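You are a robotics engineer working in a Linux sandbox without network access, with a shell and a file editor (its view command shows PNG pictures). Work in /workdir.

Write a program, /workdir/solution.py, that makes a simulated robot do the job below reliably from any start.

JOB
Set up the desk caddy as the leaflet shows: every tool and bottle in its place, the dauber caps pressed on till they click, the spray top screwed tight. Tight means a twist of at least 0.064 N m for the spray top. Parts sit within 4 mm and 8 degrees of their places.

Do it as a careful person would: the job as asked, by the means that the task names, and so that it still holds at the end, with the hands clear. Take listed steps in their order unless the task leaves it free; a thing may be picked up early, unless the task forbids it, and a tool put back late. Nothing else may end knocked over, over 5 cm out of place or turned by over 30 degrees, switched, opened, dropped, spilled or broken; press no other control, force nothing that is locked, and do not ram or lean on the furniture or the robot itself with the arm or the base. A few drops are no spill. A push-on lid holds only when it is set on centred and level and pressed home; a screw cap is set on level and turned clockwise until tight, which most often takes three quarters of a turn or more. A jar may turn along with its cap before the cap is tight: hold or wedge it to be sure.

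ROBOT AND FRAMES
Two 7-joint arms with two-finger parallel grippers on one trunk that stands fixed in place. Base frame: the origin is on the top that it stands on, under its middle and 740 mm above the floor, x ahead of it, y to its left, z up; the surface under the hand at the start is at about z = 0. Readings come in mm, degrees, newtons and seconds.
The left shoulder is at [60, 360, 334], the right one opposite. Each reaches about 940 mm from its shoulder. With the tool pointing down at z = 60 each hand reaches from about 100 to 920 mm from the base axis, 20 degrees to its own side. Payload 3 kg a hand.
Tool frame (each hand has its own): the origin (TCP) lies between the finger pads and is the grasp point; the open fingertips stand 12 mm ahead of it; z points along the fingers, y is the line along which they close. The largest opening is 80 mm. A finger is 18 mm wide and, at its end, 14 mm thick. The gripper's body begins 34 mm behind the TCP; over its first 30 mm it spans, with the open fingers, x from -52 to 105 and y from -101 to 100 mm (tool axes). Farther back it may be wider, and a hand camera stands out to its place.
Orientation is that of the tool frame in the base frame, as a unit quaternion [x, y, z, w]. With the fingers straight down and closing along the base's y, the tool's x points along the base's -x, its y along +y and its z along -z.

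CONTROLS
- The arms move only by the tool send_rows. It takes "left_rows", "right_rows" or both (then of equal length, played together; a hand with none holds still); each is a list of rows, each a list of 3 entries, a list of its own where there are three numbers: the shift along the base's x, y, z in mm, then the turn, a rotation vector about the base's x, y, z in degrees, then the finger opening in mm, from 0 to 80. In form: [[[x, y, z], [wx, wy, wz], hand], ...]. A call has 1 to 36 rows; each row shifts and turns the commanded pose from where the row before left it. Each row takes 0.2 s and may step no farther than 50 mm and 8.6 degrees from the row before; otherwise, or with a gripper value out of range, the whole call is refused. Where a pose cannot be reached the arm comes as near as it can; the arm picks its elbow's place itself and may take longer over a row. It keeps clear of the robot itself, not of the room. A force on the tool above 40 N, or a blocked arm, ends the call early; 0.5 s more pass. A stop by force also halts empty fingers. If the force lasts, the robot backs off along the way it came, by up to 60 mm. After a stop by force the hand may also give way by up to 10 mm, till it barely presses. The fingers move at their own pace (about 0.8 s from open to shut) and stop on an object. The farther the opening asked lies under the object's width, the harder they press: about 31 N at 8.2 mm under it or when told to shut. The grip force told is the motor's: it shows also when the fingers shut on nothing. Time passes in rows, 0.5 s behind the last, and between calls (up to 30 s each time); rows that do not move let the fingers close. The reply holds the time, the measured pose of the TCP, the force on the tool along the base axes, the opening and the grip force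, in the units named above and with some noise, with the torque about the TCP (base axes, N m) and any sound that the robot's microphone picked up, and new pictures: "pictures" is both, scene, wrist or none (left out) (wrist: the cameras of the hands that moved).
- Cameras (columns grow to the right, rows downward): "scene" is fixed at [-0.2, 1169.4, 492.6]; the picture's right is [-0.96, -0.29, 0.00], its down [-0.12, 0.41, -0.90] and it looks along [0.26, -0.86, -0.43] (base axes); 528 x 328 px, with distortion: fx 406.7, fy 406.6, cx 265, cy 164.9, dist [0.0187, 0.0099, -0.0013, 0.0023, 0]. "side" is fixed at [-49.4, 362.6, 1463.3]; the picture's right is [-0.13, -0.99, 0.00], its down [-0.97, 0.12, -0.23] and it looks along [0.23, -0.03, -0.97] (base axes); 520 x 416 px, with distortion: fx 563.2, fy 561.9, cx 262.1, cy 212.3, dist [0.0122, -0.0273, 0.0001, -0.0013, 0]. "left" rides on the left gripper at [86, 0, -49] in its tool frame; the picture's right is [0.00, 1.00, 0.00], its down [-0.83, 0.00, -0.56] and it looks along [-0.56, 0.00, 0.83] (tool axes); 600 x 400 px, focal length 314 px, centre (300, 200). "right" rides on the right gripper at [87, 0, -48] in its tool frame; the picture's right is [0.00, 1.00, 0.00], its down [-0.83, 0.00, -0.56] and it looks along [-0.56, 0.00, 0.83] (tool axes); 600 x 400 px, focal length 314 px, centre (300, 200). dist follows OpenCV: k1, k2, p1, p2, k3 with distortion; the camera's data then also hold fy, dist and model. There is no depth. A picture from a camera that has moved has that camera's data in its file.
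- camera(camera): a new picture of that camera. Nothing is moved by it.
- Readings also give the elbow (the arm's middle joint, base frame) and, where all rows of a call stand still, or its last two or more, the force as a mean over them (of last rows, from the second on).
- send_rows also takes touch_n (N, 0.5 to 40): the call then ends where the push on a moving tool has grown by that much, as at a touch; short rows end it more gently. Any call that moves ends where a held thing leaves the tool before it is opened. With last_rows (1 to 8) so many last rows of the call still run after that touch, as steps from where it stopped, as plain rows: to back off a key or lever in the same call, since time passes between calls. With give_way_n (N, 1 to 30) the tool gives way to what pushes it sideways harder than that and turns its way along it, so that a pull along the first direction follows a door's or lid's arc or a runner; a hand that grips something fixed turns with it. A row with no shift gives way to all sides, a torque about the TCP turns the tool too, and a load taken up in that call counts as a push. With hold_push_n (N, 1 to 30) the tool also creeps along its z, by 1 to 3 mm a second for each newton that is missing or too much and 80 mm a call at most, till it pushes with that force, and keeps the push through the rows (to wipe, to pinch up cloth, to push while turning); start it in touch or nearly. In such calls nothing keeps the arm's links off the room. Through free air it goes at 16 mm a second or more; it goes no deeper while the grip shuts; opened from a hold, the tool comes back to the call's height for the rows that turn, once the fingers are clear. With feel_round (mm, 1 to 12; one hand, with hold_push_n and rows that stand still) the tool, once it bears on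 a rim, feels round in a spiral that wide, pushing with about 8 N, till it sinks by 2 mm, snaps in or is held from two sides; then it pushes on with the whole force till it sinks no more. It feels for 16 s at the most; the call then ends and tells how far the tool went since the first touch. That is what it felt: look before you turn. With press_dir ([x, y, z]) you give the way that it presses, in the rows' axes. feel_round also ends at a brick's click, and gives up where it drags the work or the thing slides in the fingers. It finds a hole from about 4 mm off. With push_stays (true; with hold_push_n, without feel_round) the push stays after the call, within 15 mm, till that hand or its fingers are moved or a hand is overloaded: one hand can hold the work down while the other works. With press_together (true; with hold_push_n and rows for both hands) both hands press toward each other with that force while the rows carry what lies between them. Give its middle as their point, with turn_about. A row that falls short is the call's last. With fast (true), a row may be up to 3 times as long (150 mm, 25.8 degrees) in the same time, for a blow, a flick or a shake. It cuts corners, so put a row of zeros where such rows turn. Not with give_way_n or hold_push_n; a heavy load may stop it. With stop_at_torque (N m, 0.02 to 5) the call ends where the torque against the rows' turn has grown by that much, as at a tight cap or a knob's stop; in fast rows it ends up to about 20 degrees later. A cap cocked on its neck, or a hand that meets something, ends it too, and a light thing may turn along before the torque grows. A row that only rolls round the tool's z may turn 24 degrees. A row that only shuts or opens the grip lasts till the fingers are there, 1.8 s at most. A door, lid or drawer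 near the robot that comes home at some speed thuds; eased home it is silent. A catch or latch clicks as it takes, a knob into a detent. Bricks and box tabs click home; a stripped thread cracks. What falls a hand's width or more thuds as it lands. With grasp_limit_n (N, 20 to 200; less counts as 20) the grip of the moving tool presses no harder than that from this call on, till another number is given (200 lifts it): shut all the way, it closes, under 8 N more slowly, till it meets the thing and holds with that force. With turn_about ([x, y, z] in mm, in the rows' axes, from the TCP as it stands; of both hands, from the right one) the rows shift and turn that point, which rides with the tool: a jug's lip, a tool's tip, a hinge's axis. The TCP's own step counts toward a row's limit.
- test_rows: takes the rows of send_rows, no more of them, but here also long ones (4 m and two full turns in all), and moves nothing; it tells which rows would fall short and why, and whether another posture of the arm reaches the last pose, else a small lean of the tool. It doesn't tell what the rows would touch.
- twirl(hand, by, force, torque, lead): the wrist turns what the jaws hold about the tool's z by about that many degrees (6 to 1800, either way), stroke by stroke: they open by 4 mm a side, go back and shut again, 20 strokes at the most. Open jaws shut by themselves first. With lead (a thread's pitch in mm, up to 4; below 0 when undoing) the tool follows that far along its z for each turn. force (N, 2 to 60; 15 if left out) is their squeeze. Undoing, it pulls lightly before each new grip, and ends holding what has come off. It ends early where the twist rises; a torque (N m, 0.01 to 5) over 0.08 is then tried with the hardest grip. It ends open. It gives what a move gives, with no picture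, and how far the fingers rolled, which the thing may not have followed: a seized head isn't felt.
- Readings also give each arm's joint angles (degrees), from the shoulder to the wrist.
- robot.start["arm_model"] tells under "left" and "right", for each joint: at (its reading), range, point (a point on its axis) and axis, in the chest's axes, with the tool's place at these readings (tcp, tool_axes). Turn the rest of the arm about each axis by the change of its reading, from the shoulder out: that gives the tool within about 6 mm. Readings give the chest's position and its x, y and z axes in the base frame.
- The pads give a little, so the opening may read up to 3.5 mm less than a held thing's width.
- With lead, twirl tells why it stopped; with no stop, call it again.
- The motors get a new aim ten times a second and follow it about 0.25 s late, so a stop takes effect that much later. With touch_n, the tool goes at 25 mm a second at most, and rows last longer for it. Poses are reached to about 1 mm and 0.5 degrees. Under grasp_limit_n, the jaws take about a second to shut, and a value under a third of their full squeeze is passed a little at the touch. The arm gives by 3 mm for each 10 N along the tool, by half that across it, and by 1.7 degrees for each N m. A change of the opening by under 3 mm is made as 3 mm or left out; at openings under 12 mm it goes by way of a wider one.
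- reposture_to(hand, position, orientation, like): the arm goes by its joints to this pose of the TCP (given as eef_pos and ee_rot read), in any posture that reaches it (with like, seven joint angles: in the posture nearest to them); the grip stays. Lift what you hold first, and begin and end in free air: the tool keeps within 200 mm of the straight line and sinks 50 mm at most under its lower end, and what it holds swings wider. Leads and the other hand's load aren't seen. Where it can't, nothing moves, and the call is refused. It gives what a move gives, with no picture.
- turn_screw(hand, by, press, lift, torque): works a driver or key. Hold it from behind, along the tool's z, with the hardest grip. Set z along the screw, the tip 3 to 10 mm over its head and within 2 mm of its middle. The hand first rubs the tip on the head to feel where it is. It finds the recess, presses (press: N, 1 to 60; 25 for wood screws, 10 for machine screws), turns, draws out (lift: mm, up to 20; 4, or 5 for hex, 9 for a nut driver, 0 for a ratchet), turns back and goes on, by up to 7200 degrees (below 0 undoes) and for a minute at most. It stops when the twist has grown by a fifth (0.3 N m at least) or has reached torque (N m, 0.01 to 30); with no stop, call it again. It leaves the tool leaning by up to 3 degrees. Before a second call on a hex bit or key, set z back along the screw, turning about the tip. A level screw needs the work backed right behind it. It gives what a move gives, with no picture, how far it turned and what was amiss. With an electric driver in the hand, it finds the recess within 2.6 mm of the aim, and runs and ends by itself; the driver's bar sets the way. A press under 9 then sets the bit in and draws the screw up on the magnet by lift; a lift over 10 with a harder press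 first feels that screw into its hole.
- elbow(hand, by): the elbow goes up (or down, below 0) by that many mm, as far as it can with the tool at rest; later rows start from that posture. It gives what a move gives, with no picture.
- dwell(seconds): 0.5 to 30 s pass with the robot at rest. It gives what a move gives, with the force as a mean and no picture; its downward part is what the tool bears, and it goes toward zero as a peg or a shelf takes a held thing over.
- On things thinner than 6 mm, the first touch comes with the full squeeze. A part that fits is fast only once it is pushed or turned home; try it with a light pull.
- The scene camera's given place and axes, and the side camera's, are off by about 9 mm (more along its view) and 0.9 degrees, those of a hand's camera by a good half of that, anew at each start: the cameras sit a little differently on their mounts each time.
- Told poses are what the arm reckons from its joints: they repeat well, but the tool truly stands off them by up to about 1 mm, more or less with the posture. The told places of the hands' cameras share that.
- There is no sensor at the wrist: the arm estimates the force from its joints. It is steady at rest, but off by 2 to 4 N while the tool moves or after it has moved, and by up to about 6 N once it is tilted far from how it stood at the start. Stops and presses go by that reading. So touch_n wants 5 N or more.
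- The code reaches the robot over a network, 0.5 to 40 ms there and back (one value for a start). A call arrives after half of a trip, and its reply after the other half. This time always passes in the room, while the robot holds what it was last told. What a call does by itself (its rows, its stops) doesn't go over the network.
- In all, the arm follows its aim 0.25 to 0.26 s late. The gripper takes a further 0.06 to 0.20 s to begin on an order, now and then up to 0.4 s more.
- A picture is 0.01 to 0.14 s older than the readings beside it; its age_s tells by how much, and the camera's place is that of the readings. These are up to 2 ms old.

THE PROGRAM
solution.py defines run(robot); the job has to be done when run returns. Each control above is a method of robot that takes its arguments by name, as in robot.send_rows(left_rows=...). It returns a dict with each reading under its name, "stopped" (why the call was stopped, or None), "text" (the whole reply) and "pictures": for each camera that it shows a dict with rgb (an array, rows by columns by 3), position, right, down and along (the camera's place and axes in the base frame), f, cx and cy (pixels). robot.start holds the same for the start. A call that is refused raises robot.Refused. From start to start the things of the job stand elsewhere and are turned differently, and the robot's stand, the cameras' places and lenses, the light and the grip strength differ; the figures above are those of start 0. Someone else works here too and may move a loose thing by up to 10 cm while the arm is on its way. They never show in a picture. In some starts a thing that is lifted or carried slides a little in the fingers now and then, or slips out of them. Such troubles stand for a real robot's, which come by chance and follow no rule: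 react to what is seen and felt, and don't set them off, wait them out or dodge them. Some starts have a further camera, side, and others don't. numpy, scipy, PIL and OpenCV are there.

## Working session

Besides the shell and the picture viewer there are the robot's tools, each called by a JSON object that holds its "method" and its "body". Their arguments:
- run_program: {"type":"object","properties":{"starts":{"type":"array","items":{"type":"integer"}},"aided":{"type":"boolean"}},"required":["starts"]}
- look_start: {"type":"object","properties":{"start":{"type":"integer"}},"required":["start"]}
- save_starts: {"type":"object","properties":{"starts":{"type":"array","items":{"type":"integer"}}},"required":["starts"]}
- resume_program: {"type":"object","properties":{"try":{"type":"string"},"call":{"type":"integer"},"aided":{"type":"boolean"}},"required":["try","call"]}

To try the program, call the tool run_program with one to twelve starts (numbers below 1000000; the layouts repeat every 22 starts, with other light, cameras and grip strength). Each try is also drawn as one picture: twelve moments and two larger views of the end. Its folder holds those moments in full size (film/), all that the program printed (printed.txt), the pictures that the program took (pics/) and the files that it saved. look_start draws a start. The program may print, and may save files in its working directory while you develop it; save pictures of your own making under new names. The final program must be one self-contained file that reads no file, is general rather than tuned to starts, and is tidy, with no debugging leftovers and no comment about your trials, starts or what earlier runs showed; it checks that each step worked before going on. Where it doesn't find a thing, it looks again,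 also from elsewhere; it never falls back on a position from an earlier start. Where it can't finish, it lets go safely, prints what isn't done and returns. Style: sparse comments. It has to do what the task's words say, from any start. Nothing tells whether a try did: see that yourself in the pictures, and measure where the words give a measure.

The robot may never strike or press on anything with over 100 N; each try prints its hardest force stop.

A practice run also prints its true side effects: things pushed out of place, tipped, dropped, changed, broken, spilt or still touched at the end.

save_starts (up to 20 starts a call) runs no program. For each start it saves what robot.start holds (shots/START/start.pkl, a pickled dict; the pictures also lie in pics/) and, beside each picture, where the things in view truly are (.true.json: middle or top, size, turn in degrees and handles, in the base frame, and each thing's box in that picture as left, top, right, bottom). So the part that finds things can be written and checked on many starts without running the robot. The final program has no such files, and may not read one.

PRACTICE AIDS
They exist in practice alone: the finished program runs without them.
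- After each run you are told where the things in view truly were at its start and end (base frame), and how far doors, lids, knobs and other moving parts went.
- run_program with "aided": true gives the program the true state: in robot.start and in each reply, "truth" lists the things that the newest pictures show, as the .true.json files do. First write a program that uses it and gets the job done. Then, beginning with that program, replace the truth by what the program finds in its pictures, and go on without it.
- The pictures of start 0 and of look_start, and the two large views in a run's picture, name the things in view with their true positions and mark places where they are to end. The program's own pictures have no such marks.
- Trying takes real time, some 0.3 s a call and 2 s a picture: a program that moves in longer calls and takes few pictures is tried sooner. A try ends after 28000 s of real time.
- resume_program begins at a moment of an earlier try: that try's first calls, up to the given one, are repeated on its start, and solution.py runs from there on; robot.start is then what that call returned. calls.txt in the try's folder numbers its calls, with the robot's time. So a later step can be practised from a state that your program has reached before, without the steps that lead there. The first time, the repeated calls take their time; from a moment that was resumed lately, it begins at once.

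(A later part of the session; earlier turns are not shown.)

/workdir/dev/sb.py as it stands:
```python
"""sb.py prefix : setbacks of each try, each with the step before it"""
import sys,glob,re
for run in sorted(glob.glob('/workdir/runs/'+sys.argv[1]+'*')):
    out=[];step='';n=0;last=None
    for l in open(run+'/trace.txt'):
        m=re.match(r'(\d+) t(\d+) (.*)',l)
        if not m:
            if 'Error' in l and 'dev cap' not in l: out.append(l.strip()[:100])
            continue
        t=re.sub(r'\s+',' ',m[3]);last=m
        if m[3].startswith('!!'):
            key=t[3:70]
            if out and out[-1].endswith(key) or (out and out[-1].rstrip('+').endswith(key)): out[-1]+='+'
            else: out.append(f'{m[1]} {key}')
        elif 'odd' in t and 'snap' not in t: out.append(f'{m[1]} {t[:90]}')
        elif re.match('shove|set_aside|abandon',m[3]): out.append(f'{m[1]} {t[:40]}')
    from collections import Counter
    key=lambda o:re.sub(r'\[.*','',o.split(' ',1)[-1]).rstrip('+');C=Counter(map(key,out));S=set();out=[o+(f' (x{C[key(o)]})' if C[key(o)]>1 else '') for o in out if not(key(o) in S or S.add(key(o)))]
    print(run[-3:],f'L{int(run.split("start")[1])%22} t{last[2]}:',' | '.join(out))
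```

{"method": "run_program", "body": {"starts": [583,584,586,589,590,591,594,604]}}

```text
start 583: the program ran to its end; ended at 1299 s after 783 calls; force stops 0; side effects: none; picture: runs/053_start583/film.png
truly, at the start (base frame, mm): desk caddy middle [308.0, 30.0, 15.0], turned -90.0 degrees; spotted cup middle [454.0, 118.0, 39.0], turned 69.0 degrees; dome brush middle [485.0, -305.0, 28.0], turned -151.0 degrees; caddy divider middle [506.0, -49.0, 44.0], turned -92.0 degrees; pocket ruler middle [246.0, 336.0, 16.0], turned -161.0 degrees; paper creaser middle [326.0, 375.0, 17.0], turned -161.0 degrees; black dauber middle [375.0, -278.0, 39.0], turned -172.0 degrees; teal dauber middle [291.0, -194.0, 39.0], turned 74.0 degrees; pink dauber middle [472.0, -216.0, 39.0], turned -163.0 degrees; spritz bottle middle [235.0, -286.0, 40.0], turned -125.0 degrees; mini mister middle [434.0, -138.0, 41.0], turned 97.0 degrees; stamp scrubber middle [108.0, -27.0, 31.0], turned 167.0 degrees; mop brush middle [206.0, 314.0, 20.0], turned -161.0 degrees; glue pen middle [284.0, 364.0, 20.0], turned -161.0 degrees; detail brush middle [371.0, 382.0, 19.0], turned -161.0 degrees; dauber cap middle [190.0, -117.0, 10.0], turned -179.0 degrees
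truly, at the end (base frame, mm): desk caddy middle [309.0, 29.0, 15.0], turned -90.0 degrees; spotted cup middle [344.0, 131.0, 45.0], turned -90.0 degrees; dome brush middle [266.0, 135.0, 34.0], turned -60.0 degrees; caddy divider middle [309.0, 49.0, 46.0], turned -180.0 degrees; pocket ruler middle [248.0, 80.0, 81.0], turned -90.0 degrees; paper creaser middle [284.0, 80.0, 71.0], turned -90.0 degrees; black dauber middle [351.0, 13.0, 45.0], turned -81.0 degrees; teal dauber middle [351.0, -38.0, 45.0], turned 74.0 degrees; pink dauber middle [351.0, -88.0, 45.0], turned -164.0 degrees; spritz bottle middle [268.0, 13.0, 46.0], turned 15.0 degrees; mini mister middle [269.0, -37.0, 47.0], turned 96.0 degrees; stamp scrubber middle [268.0, -88.0, 37.0], turned 77.0 degrees; mop brush middle [357.0, 111.0, 94.0], turned 80.0 degrees; glue pen middle [331.0, 111.0, 73.0], turned 121.0 degrees; detail brush middle [344.0, 135.0, 85.0], turned 148.0 degrees; dauber cap middle [351.0, -38.0, 80.0], turned -134.0 degrees
783 The caddy is set up.

start 584: the program ran to its end; ended at 1590 s after 921 calls; force stops 0; side effects: none; picture: runs/053_start584/film.png
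truly, at the start (base frame, mm): desk caddy middle [299.0, 87.0, 15.0], turned -89.0 degrees; spotted cup middle [433.0, 180.0, 39.0], turned -72.0 degrees; dome brush middle [559.0, -195.0, 28.0], turned 40.0 degrees; caddy divider middle [466.0, -48.0, 44.0], turned -109.0 degrees; pocket ruler middle [320.0, 372.0, 16.0], turned -165.0 degrees; paper creaser middle [403.0, 404.0, 17.0], turned -165.0 degrees; black dauber middle [460.0, -248.0, 39.0], turned -45.0 degrees; teal dauber middle [112.0, -99.0, 39.0], turned 107.0 degrees; pink dauber middle [205.0, -235.0, 39.0], turned 154.0 degrees; spritz bottle middle [381.0, -109.0, 40.0], turned -45.0 degrees; mini mister middle [318.0, -98.0, 41.0], turned 46.0 degrees; stamp scrubber middle [83.0, -38.0, 31.0], turned 33.0 degrees; mop brush middle [279.0, 354.0, 20.0], turned -165.0 degrees; glue pen middle [361.0, 397.0, 20.0], turned -165.0 degrees; detail brush middle [449.0, 408.0, 19.0], turned -165.0 degrees; dauber cap middle [122.0, -167.0, 10.0], turned 93.0 degrees
truly, at the end (base frame, mm): desk caddy middle [300.0, 86.0, 15.0], turned -89.0 degrees; spotted cup middle [336.0, 190.0, 45.0], turned -89.0 degrees; dome brush middle [256.0, 194.0, 34.0], turned 11.0 degrees; caddy divider middle [300.0, 106.0, 46.0], turned -179.0 degrees; pocket ruler middle [240.0, 137.0, 81.0], turned -90.0 degrees; paper creaser middle [276.0, 137.0, 71.0], turned -90.0 degrees; black dauber middle [342.0, 70.0, 45.0], turned 43.0 degrees; teal dauber middle [343.0, 21.0, 45.0], turned 73.0 degrees; pink dauber middle [345.0, -30.0, 45.0], turned 141.0 degrees; spritz bottle middle [261.0, 70.0, 46.0], turned 164.0 degrees; mini mister middle [262.0, 20.0, 47.0], turned 1.0 degrees; stamp scrubber middle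 [261.0, -31.0, 37.0], turned -42.0 degrees; mop brush middle [350.0, 171.0, 94.0], turned 78.0 degrees; glue pen middle [323.0, 170.0, 73.0], turned 61.0 degrees; detail brush middle [335.0, 192.0, 85.0], turned 113.0 degrees; dauber cap middle [343.0, 21.0, 80.0], turned 93.0 degrees
921 The caddy is set up.

start 586: the program ran to its end; ended at 1685 s after 937 calls; force stops 0; side effects: none; picture: runs/053_start586/film.png
truly, at the start (base frame, mm): desk caddy middle [313.0, 327.0, 15.0], turned -89.0 degrees; spotted cup middle [520.0, 654.0, 39.0], turned -123.0 degrees; dome brush middle [424.0, 39.0, 28.0], turned -85.0 degrees; caddy divider middle [441.0, 180.0, 44.0], turned -99.0 degrees; pocket ruler middle [254.0, 640.0, 16.0], turned 171.0 degrees; paper creaser middle [343.0, 635.0, 17.0], turned 171.0 degrees; black dauber middle [506.0, -19.0, 39.0], turned 178.0 degrees; teal dauber middle [454.0, 388.0, 39.0], turned 74.0 degrees; pink dauber middle [224.0, 23.0, 39.0], turned 102.0 degrees; spritz bottle middle [86.0, 136.0, 40.0], turned -17.0 degrees; mini mister middle [269.0, -43.0, 41.0], turned 163.0 degrees; stamp scrubber middle [180.0, 208.0, 31.0], turned 60.0 degrees; mop brush middle [209.0, 640.0, 20.0], turned 170.0 degrees; glue pen middle [301.0, 646.0, 20.0], turned 171.0 degrees; detail brush middle [386.0, 620.0, 19.0], turned 171.0 degrees; dauber cap middle [214.0, 130.0, 10.0], turned 2.0 degrees
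truly, at the end (base frame, mm): desk caddy middle [313.0, 329.0, 15.0], turned -89.0 degrees; spotted cup middle [349.0, 433.0, 45.0], turned -90.0 degrees; dome brush middle [269.0, 436.0, 34.0], turned 171.0 degrees; caddy divider middle [313.0, 349.0, 46.0], turned -179.0 degrees; pocket ruler middle [253.0, 380.0, 81.0], turned -89.0 degrees; paper creaser middle [289.0, 381.0, 71.0], turned -90.0 degrees; black dauber middle [356.0, 314.0, 45.0], turned -88.0 degrees; teal dauber middle [357.0, 264.0, 45.0], turned 88.0 degrees; pink dauber middle [357.0, 214.0, 45.0], turned 87.0 degrees; spritz bottle middle [274.0, 311.0, 46.0], turned 101.0 degrees; mini mister middle [275.0, 262.0, 47.0], turned 28.0 degrees; stamp scrubber middle [275.0, 212.0, 37.0], turned 31.0 degrees; mop brush middle [361.0, 412.0, 94.0], turned 74.0 degrees; glue pen middle [336.0, 412.0, 73.0], turned 92.0 degrees; detail brush middle [349.0, 436.0, 85.0], turned 148.0 degrees; dauber cap middle [356.0, 314.0, 80.0], turned -28.0 degrees
937 The caddy is set up.

start 589: the program ran to its end; ended at 1876 s after 1036 calls; force stops 0; side effects: none; picture: runs/053_start589/film.png
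truly, at the start (base frame, mm): desk caddy middle [308.0, 330.0, 15.0], turned -90.0 degrees; spotted cup middle [445.0, 444.0, 39.0], turned -73.0 degrees; dome brush middle [138.0, 132.0, 28.0], turned -6.0 degrees; caddy divider middle [429.0, 259.0, 44.0], turned -87.0 degrees; pocket ruler middle [181.0, 658.0, 16.0], turned 150.0 degrees; paper creaser middle [262.0, 624.0, 17.0], turned 150.0 degrees; black dauber middle [318.0, 127.0, 39.0], turned -56.0 degrees; teal dauber middle [171.0, 202.0, 39.0], turned -159.0 degrees; pink dauber middle [201.0, -16.0, 39.0], turned 158.0 degrees; spritz bottle middle [85.0, -13.0, 40.0], turned -100.0 degrees; mini mister middle [260.0, 47.0, 41.0], turned -68.0 degrees; stamp scrubber middle [224.0, -78.0, 31.0], turned -161.0 degrees; mop brush middle [138.0, 674.0, 20.0], turned 150.0 degrees; glue pen middle [227.0, 648.0, 20.0], turned 150.0 degrees; detail brush middle [298.0, 595.0, 19.0], turned 150.0 degrees; dauber cap middle [181.0, 276.0, 10.0], turned -30.0 degrees
truly, at the end (base frame, mm): desk caddy middle [308.0, 330.0, 15.0], turned -91.0 degrees; spotted cup middle [346.0, 431.0, 45.0], turned -89.0 degrees; dome brush middle [267.0, 438.0, 34.0], turned -79.0 degrees; caddy divider middle [309.0, 350.0, 46.0], turned 179.0 degrees; pocket ruler middle [249.0, 382.0, 81.0], turned -91.0 degrees; paper creaser middle [285.0, 382.0, 71.0], turned -91.0 degrees; black dauber middle [351.0, 313.0, 45.0], turned 41.0 degrees; teal dauber middle [350.0, 264.0, 45.0], turned -158.0 degrees; pink dauber middle [350.0, 214.0, 45.0], turned 157.0 degrees; spritz bottle middle [268.0, 314.0, 46.0], turned 92.0 degrees; mini mister middle [268.0, 264.0, 47.0], turned 127.0 degrees; stamp scrubber middle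 [267.0, 213.0, 37.0], turned -13.0 degrees; mop brush middle [359.0, 410.0, 94.0], turned 50.0 degrees; glue pen middle [333.0, 410.0, 73.0], turned 165.0 degrees; detail brush middle [345.0, 434.0, 85.0], turned 125.0 degrees; dauber cap middle [350.0, 214.0, 80.0], turned -33.0 degrees
1036 The caddy is set up.

start 590: the program ran to its end; ended at 1773 s after 1048 calls; force stops 0; side effects: none; picture: runs/053_start590/film.png
truly, at the start (base frame, mm): desk caddy middle [304.0, 313.0, 15.0], turned -87.0 degrees; spotted cup middle [539.0, 633.0, 39.0], turned -136.0 degrees; dome brush middle [539.0, 26.0, 28.0], turned 30.0 degrees; caddy divider middle [451.0, 279.0, 44.0], turned -92.0 degrees; pocket ruler middle [235.0, 579.0, 16.0], turned 170.0 degrees; paper creaser middle [323.0, 574.0, 17.0], turned 170.0 degrees; black dauber middle [388.0, 45.0, 39.0], turned 94.0 degrees; teal dauber middle [122.0, 118.0, 39.0], turned 105.0 degrees; pink dauber middle [321.0, 79.0, 39.0], turned -37.0 degrees; spritz bottle middle [257.0, 34.0, 40.0], turned 39.0 degrees; mini mister middle [537.0, -53.0, 41.0], turned -94.0 degrees; stamp scrubber middle [331.0, -51.0, 31.0], turned 176.0 degrees; mop brush middle [189.0, 580.0, 20.0], turned 170.0 degrees; glue pen middle [281.0, 585.0, 20.0], turned 170.0 degrees; detail brush middle [366.0, 559.0, 19.0], turned 170.0 degrees; dauber cap middle [454.0, 119.0, 10.0], turned -12.0 degrees
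truly, at the end (base frame, mm): desk caddy middle [304.0, 315.0, 15.0], turned -87.0 degrees; spotted cup middle [335.0, 420.0, 45.0], turned -87.0 degrees; dome brush middle [254.0, 422.0, 34.0], turned -101.0 degrees; caddy divider middle [303.0, 335.0, 46.0], turned 4.0 degrees; pocket ruler middle [241.0, 364.0, 81.0], turned -87.0 degrees; paper creaser middle [277.0, 366.0, 71.0], turned -86.0 degrees; black dauber middle [347.0, 303.0, 45.0], turned -117.0 degrees; teal dauber middle [350.0, 252.0, 45.0], turned 107.0 degrees; pink dauber middle [354.0, 202.0, 45.0], turned -50.0 degrees; spritz bottle middle [264.0, 297.0, 46.0], turned -58.0 degrees; mini mister middle [268.0, 247.0, 47.0], turned -90.0 degrees; stamp scrubber middle [271.0, 196.0, 37.0], turned -16.0 degrees; mop brush middle [349.0, 400.0, 94.0], turned -29.0 degrees; glue pen middle [323.0, 399.0, 73.0], turned 94.0 degrees; detail brush middle [335.0, 421.0, 85.0], turned 123.0 degrees; dauber cap middle [347.0, 303.0, 80.0], turned -115.0 degrees
1048 The caddy is set up.

start 591: the program ran to its end; ended at 2205 s after 1136 calls; force stops 0; side effects: none; picture: runs/053_start591/film.png
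truly, at the start (base frame, mm): desk caddy middle [316.0, 442.0, 15.0], turned -85.0 degrees; spotted cup middle [470.0, 539.0, 39.0], turned 3.0 degrees; dome brush middle [489.0, 221.0, 28.0], turned -89.0 degrees; caddy divider middle [459.0, 385.0, 44.0], turned -91.0 degrees; pocket ruler middle [224.0, 726.0, 16.0], turned 171.0 degrees; paper creaser middle [313.0, 723.0, 17.0], turned 171.0 degrees; black dauber middle [272.0, 61.0, 39.0], turned 46.0 degrees; teal dauber middle [325.0, 140.0, 39.0], turned 111.0 degrees; pink dauber middle [436.0, 129.0, 39.0], turned 134.0 degrees; spritz bottle middle [288.0, 252.0, 40.0], turned 27.0 degrees; mini mister middle [610.0, 157.0, 41.0], turned -51.0 degrees; stamp scrubber middle [639.0, 269.0, 31.0], turned -1.0 degrees; mop brush middle [179.0, 725.0, 20.0], turned 171.0 degrees; glue pen middle [271.0, 733.0, 20.0], turned 171.0 degrees; detail brush middle [356.0, 708.0, 19.0], turned 171.0 degrees; dauber cap middle [160.0, 243.0, 10.0], turned -12.0 degrees
truly, at the end (base frame, mm): desk caddy middle [317.0, 442.0, 15.0], turned -85.0 degrees; spotted cup middle [346.0, 550.0, 45.0], turned -85.0 degrees; dome brush middle [265.0, 548.0, 34.0], turned 155.0 degrees; caddy divider middle [316.0, 462.0, 46.0], turned 5.0 degrees; pocket ruler middle [253.0, 490.0, 81.0], turned -85.0 degrees; paper creaser middle [288.0, 492.0, 71.0], turned -85.0 degrees; black dauber middle [360.0, 429.0, 45.0], turned 79.0 degrees; teal dauber middle [364.0, 381.0, 45.0], turned 159.0 degrees; pink dauber middle [368.0, 331.0, 45.0], turned 154.0 degrees; spritz bottle middle [278.0, 424.0, 46.0], turned 63.0 degrees; mini mister middle [282.0, 374.0, 47.0], turned 44.0 degrees; stamp scrubber middle [287.0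, 324.0, 37.0], turned 35.0 degrees; mop brush middle [361.0, 531.0, 94.0], turned 74.0 degrees; glue pen middle [336.0, 528.0, 73.0], turned -180.0 degrees; detail brush middle [346.0, 551.0, 85.0], turned 124.0 degrees; dauber cap middle [368.0, 331.0, 80.0], turned -53.0 degrees
1136 The caddy is set up.

start 594: the program ran to its end; ended at 1729 s after 978 calls; force stops 1, the hardest at 51 N; side effects: none; picture: runs/053_start594/film.png
truly, at the start (base frame, mm): desk caddy middle [320.0, 344.0, 15.0], turned -91.0 degrees; spotted cup middle [456.0, 462.0, 39.0], turned -85.0 degrees; dome brush middle [184.0, 210.0, 28.0], turned -17.0 degrees; caddy divider middle [444.0, 296.0, 44.0], turned -86.0 degrees; pocket ruler middle [256.0, 636.0, 16.0], turned 176.0 degrees; paper creaser middle [345.0, 639.0, 17.0], turned 176.0 degrees; black dauber middle [443.0, -27.0, 39.0], turned 28.0 degrees; teal dauber middle [500.0, 126.0, 39.0], turned -143.0 degrees; pink dauber middle [519.0, 32.0, 39.0], turned -134.0 degrees; spritz bottle middle [530.0, -115.0, 40.0], turned -2.0 degrees; mini mister middle [437.0, 168.0, 41.0], turned -65.0 degrees; stamp scrubber middle [340.0, 137.0, 31.0], turned 5.0 degrees; mop brush middle [211.0, 632.0, 20.0], turned 176.0 degrees; glue pen middle [302.0, 646.0, 20.0], turned 176.0 degrees; detail brush middle [389.0, 629.0, 19.0], turned 176.0 degrees; dauber cap middle [159.0, 444.0, 10.0], turned 11.0 degrees
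truly, at the end (base frame, mm): desk caddy middle [319.0, 348.0, 15.0], turned -92.0 degrees; spotted cup middle [359.0, 451.0, 45.0], turned -93.0 degrees; dome brush middle [280.0, 458.0, 34.0], turned 161.0 degrees; caddy divider middle [319.0, 368.0, 46.0], turned 178.0 degrees; pocket ruler middle [264.0, 403.0, 81.0], turned -92.0 degrees; paper creaser middle [296.0, 401.0, 71.0], turned -92.0 degrees; black dauber middle [361.0, 331.0, 45.0], turned 104.0 degrees; teal dauber middle [359.0, 281.0, 45.0], turned -50.0 degrees; pink dauber middle [356.0, 231.0, 45.0], turned -135.0 degrees; spritz bottle middle [278.0, 334.0, 46.0], turned -110.0 degrees; mini mister middle [276.0, 284.0, 47.0], turned -65.0 degrees; stamp scrubber middle [274.0, 234.0, 37.0], turned 18.0 degrees; mop brush middle [371.0, 430.0, 94.0], turned 75.0 degrees; glue pen middle [345.0, 431.0, 73.0], turned 142.0 degrees; detail brush middle [359.0, 453.0, 85.0], turned 142.0 degrees; dauber cap middle [356.0, 231.0, 80.0], turned 25.0 degrees
978 The caddy is set up.

start 604: the program ran to its end; ended at 3603 s after 1546 calls; force stops 0; side effects: none; picture: runs/053_start604/film.png
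truly, at the start (base frame, mm): desk caddy middle [253.0, 280.0, 15.0], turned -90.0 degrees; spotted cup middle [395.0, 358.0, 39.0], turned -67.0 degrees; dome brush middle [21.0, 97.0, 28.0], turned -47.0 degrees; caddy divider middle [371.0, 220.0, 44.0], turned -88.0 degrees; pocket ruler middle [214.0, 558.0, 16.0], turned -154.0 degrees; paper creaser middle [289.0, 606.0, 17.0], turned -154.0 degrees; black dauber middle [234.0, -87.0, 39.0], turned 2.0 degrees; teal dauber middle [375.0, -45.0, 39.0], turned 100.0 degrees; pink dauber middle [122.0, 228.0, 39.0], turned -27.0 degrees; spritz bottle middle [195.0, -23.0, 40.0], turned -86.0 degrees; mini mister middle [376.0, 10.0, 41.0], turned -153.0 degrees; stamp scrubber middle [134.0, 152.0, 31.0], turned -41.0 degrees; mop brush middle [177.0, 532.0, 20.0], turned -154.0 degrees; glue pen middle [249.0, 591.0, 20.0], turned -154.0 degrees; detail brush middle [333.0, 619.0, 19.0], turned -154.0 degrees; dauber cap middle [278.0, 94.0, 10.0], turned -6.0 degrees
truly, at the end (base frame, mm): desk caddy middle [241.0, 272.0, 15.0], turned -88.0 degrees; spotted cup middle [273.0, 377.0, 45.0], turned -87.0 degrees; dome brush middle [248.0, -15.0, 26.0], turned 43.0 degrees; caddy divider middle [240.0, 291.0, 46.0], turned 2.0 degrees; pocket ruler middle [179.0, 321.0, 81.0], turned -87.0 degrees; paper creaser middle [215.0, 323.0, 71.0], turned -88.0 degrees; black dauber middle [285.0, 257.0, 45.0], turned -170.0 degrees; teal dauber middle [287.0, 207.0, 45.0], turned 100.0 degrees; pink dauber middle [289.0, 157.0, 45.0], turned -69.0 degrees; spritz bottle middle [201.0, 254.0, 46.0], turned -141.0 degrees; mini mister middle [203.0, 203.0, 47.0], turned -150.0 degrees; stamp scrubber middle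 [206.0, 153.0, 37.0], turned -94.0 degrees; mop brush middle [286.0, 357.0, 94.0], turned -95.0 degrees; glue pen middle [262.0, 356.0, 73.0], turned 93.0 degrees; detail brush middle [273.0, 378.0, 85.0], turned 131.0 degrees; dauber cap middle [287.0, 207.0, 80.0], turned -4.0 degrees
CRASH RuntimeError('dev cap')
```

```bash
cd /workdir; python dev/sb.py 053; grep -h rss runs/053*/trace.txt | tr '\n' ' '; echo; grep -v "bear\|find \|test \|  sight\|  hold" runs/053_start604/trace.txt | awk '$1>=500' | grep -v "travel\|feel\|aim" | cut -c1-130 | head -90
```

```text
583 L11 t1299: 783 The caddy is set up.
584 L12 t1590: 189 first cap: it isn't where it was | 242 second cap: it won't go in+ | 921 The caddy is set up.
586 L14 t1685: 68 set_aside spray top | 937 The caddy is set up.
589 L17 t1876: 65 set_aside spray top | 198 first cap: it won't go in | 282 spritz bottle: it isn't where it was+ | 629 dome brush: it won't go in | 1036 The caddy is set up.
590 L18 t1773: 57 set_aside spray top | 1048 The caddy is set up.
591 L19 t2205: 69 set_aside spray top | 221  odd {'heard': 'thud'} | 221 first cap: it slipped out of the left hand | 232 first cap: it isn't where it was | 481 spray top: it slipped out of the left hand | 728 cup: it isn't where it was | 881 creaser: the right hand finds no way there+ | 1136 The caddy is set up.
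594 L0 t1729: 58 set_aside third cap | 630 dome brush: it isn't where it was+++ | 978 The caddy is set up.
604 L10 t3603: 657 dome brush: it slipped out of the right hand (x2) | 687 dome brush: it won't go in++ (x2) | 777 dome brush: the left hand shut to 36 mm, not 52 | 795 dome brush: the left hand shut to 37 mm, not 52 | 809 dome brush: the left hand shut to 45 mm, not 52 | 833 dome brush: it isn't where it was (x2)
783 t1299 rss 454 921 t1590 rss 375 937 t1685 rss 490 1036 t1876 rss 444 1048 t1773 rss 441 1136 t2205 rss 373 978 t1729 rss 377 1547 t3603 rss 448 
640 t1013   screw (True, array([0.11, 0.11, 0.07, 0.1 , 0.09, 0.11, 0.18, 0.18, 0.2 ]))
640 t1013 take dome brush right s38 b30 y0 c14.1 at [21.6 97.8  0. ] y-0.0 t0
647 t1029 put_down dome brush right [220. -20.   0.] y0.0 t0
657 t1071 !! dome brush: it slipped out of the right hand
660 t1078 seek dome brush
666 t1094   seek [321.3  -9.7   0. ] y-0.0 t0
666 t1094 take dome brush left s41 b45 y0 c11.4 at [321.3  -9.7   0. ] y-0.0 t0
679 t1125 insert dome brush left s41 b45 y45 c4.1
687 t1155 !! dome brush: it won't go in
687 t1155 insert dome brush left s41 b45 y45 c4.0
712 t1217 !! dome brush: it won't go in
712 t1217 insert dome brush left s42 b45 y45 c5.4
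733 t1276 !! dome brush: it won't go in
733 t1276 put_down dome brush left [192.9 -20.   16.9] y90.0 t72
746 t1323 seek dome brush
752 t1339   seek [237.6 -12.9   0. ] y0.0 t0
752 t1339 take dome brush left s38 b0 y0 c16.0 at [237.6 -12.9   0. ] y0.0 t0
759 t1361 put_down dome brush left [240. -20.   0.] y0.0 t0
765 t1402 seek dome brush
771 t1415   seek [235.2 -18.    0. ] y-0.0 t0
771 t1415 take dome brush left s38 b0 y0 c20.0 at [235.2 -18.    0. ] y-0.0 t0
777 t1436 !! dome brush: the left hand shut to 36 mm, not 52
779 t1438 seek dome brush
785 t1451   seek [226.9 -17.6   0. ] y0.0 t0
785 t1451 take dome brush left s38 b0 y0 c20.0 at [226.9 -17.6   0. ] y0.0 t0
795 t1476 !! dome brush: the left hand shut to 37 mm, not 52
797 t1479 seek dome brush
803 t1492   seek [222.4 -17.    0. ] y0.0 t0
803 t1492 take dome brush left s38 b0 y0 c20.0 at [222.4 -17.    0. ] y0.0 t0
809 t1513 !! dome brush: the left hand shut to 45 mm, not 52
811 t1516 seek dome brush
817 t1528   seek [224.5 -15.5   0. ] y0.0 t0
817 t1528 take dome brush left s38 b0 y0 c20.0 at [224.5 -15.5   0. ] y0.0 t0
824 t1552 put_down dome brush left [220. -20.   0.] y0.0 t0
830 t1593 take dome brush left s44 b45 y0 c20.4 at [219.9 -20.    0. ] y-0.0 t0
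833 t1611 !! dome brush: it isn't where it was
834 t1613 seek dome brush
844 t1628   seek [238.1 -10.3  16.9] y-70.3 t72
844 t1628 take dome brush left s32 b-30 y0 c28.6 at [238.1 -10.3  16.9] y-70.3 t72
851 t1646 put_down dome brush left [220. -20.   0.] y0.0 t0
857 t1687 take dome brush left s32 b-30 y0 c30.1 at [250.3 -11.3  16.9] y-70.5 t72
864 t1700 put_down dome brush left [220. -20.   0.] y0.0 t0
870 t1742 take dome brush left s44 b45 y0 c20.4 at [220.6 -19.8   0. ] y-0.0 t0
877 t1763 insert dome brush left s43 b45 y-15 c5.9
894 t1803 !! dome brush: it won't go in
894 t1803 put_down dome brush left [232.9 -20.   16.9] y90.0 t72
907 t1852 take dome brush left s32 b-30 y0 c38.1 at [228.9 -19.7  16.9] y91.5 t72
915 t1870 put_down dome brush left [232.9 -20.   16.9] y90.0 t72
921 t1911 take dome brush left s32 b-30 y0 c42.1 at [232.5 -19.3  16.9] y87.1 t72
928 t1926 put_down dome brush left [232.9 -20.   16.9] y90.0 t72
934 t1967 take dome brush left s32 b-30 y0 c46.1 at [232.6 -19.6  16.9] y89.8 t72
941 t1981 put_down dome brush left [232.9 -20.   16.9] y90.0 t72
947 t2022 take dome brush left s32 b-30 y0 c50.1 at [232.9 -19.9  16.9] y90.6 t72
954 t2036 put_down dome brush left [232.9 -20.   16.9] y90.0 t72
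960 t2077 take dome brush left s32 b-30 y0 c54.1 at [232.8 -20.   16.9] y86.4 t72
967 t2091 put_down dome brush left [232.9 -20.   16.9] y90.0 t72
973 t2132 take dome brush left s32 b-30 y0 c58.1 at [232.9 -19.9  16.9] y90.3 t72
980 t2146 put_down dome brush left [232.9 -20.   16.9] y90.0 t72
986 t2187 take dome brush left s32 b-30 y0 c62.1 at [232.8 -19.9  16.9] y88.6 t72
993 t2201 put_down dome brush left [232.9 -20.   16.9] y90.0 t72
999 t2242 take dome brush left s32 b-30 y0 c66.1 at [233.2 -20.1  16.9] y89.0 t72
1006 t2256 put_down dome brush left [232.9 -20.   16.9] y90.0 t72
1012 t2297 take dome brush left s32 b-30 y0 c70.1 at [233.5 -20.1  16.9] y89.9 t72
1019 t2311 put_down dome brush left [232.9 -20.   16.9] y90.0 t72
1025 t2352 take dome brush left s32 b-30 y0 c74.1 at [233.5 -20.6  16.9] y89.3 t72
1032 t2365 put_down dome brush left [232.9 -20.   16.9] y90.0 t72
1038 t2406 take dome brush left s32 b-30 y0 c78.1 at [233.5 -20.4  16.9] y89.7 t72
1045 t2420 put_down dome brush left [232.9 -20.   16.9] y90.0 t72
1051 t2461 take dome brush left s32 b-30 y0 c82.1 at [233.2 -19.5  16.9] y89.0 t72
1058 t2475 put_down dome brush left [232.9 -20.   16.9] y90.0 t72
1064 t2516 take dome brush left s32 b-30 y0 c86.1 at [232.3 -19.3  16.9] y89.3 t72
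1071 t2530 put_down dome brush left [232.9 -20.   16.9] y90.0 t72
1077 t2571 take dome brush left s32 b-30 y0 c90.1 at [232.9 -20.2  16.9] y89.3 t72
1084 t2584 put_down dome brush left [232.9 -20.   16.9] y90.0 t72
1090 t2626 take dome brush left s32 b-30 y0 c94.1 at [233.3 -20.2  16.9] y89.7 t72
1097 t2639 put_down dome brush left [232.9 -20.   16.9] y90.0 t72
1103 t2680 take dome brush left s32 b-30 y0 c98.1 at [232.4 -15.   16.9] y77.7 t72
1106 t2687 !! dome brush: it isn't where it was
1107 t2688 take dome brush left s32 b-30 y0 c98.1 at [232.8 -26.7  16.9] y101.1 t72
1110 t2694 !! dome brush: it isn't where it was
1111 t2696 take cup right s62 b0 y-60 c6.7 at [400.4 347.3   0. ] y-66.7 t0
1132 t2740 insert cup right s62 b0 y-60 c4.8
1146 t2762 seek cup
1158 t2784   seek [272.8 365.1   6. ] y-87.1 t0
1158 t2784 take glue pen left s90 b-60 y0 c8.4 at [223.1 645.9  19.6] y-154.2 t90
1179 t2815 insert glue pen left s90 b-60 y-90 c0.0
1201 t2865 take detail brush left s90 b-60 y0 c7.4 at [302.6 682.9  18.8] y-154.1 t90
1208 t2878 insert detail brush left s90 b-60 y-90 c1.8
1223 t2931 take mop brush left s50 b90 y0 c26.0 at [142.3 605.7  20. ] y-154.1 t90
1237 t2954 hand_over mop brush left s50 b90 y90 -> s94 b45 y-90
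```

```bash
cd /workdir && ls && wc -l src/*.py solution.py && ls runs | tail -20
```

```text
__pycache__
dev
pics
runs
shots
solution.py
src
start0
view
   219 src/10_kin.py
   277 src/20_shapes.py
   327 src/30_vision.py
   290 src/40_world.py
   288 src/50_arm.py
   446 src/60_plan.py
   238 src/70_pilot.py
   298 src/75_lookout.py
   439 src/80_job.py
  2931 solution.py
  5753 total
052_start542
052_start545
052_start546
052_start547
052_start550
052_start560
052_start564
052_start567
052_start568
052_start569
052_start572
052_start582
053_start583
053_start584
053_start586
053_start589
053_start590
053_start591
053_start594
053_start604
```

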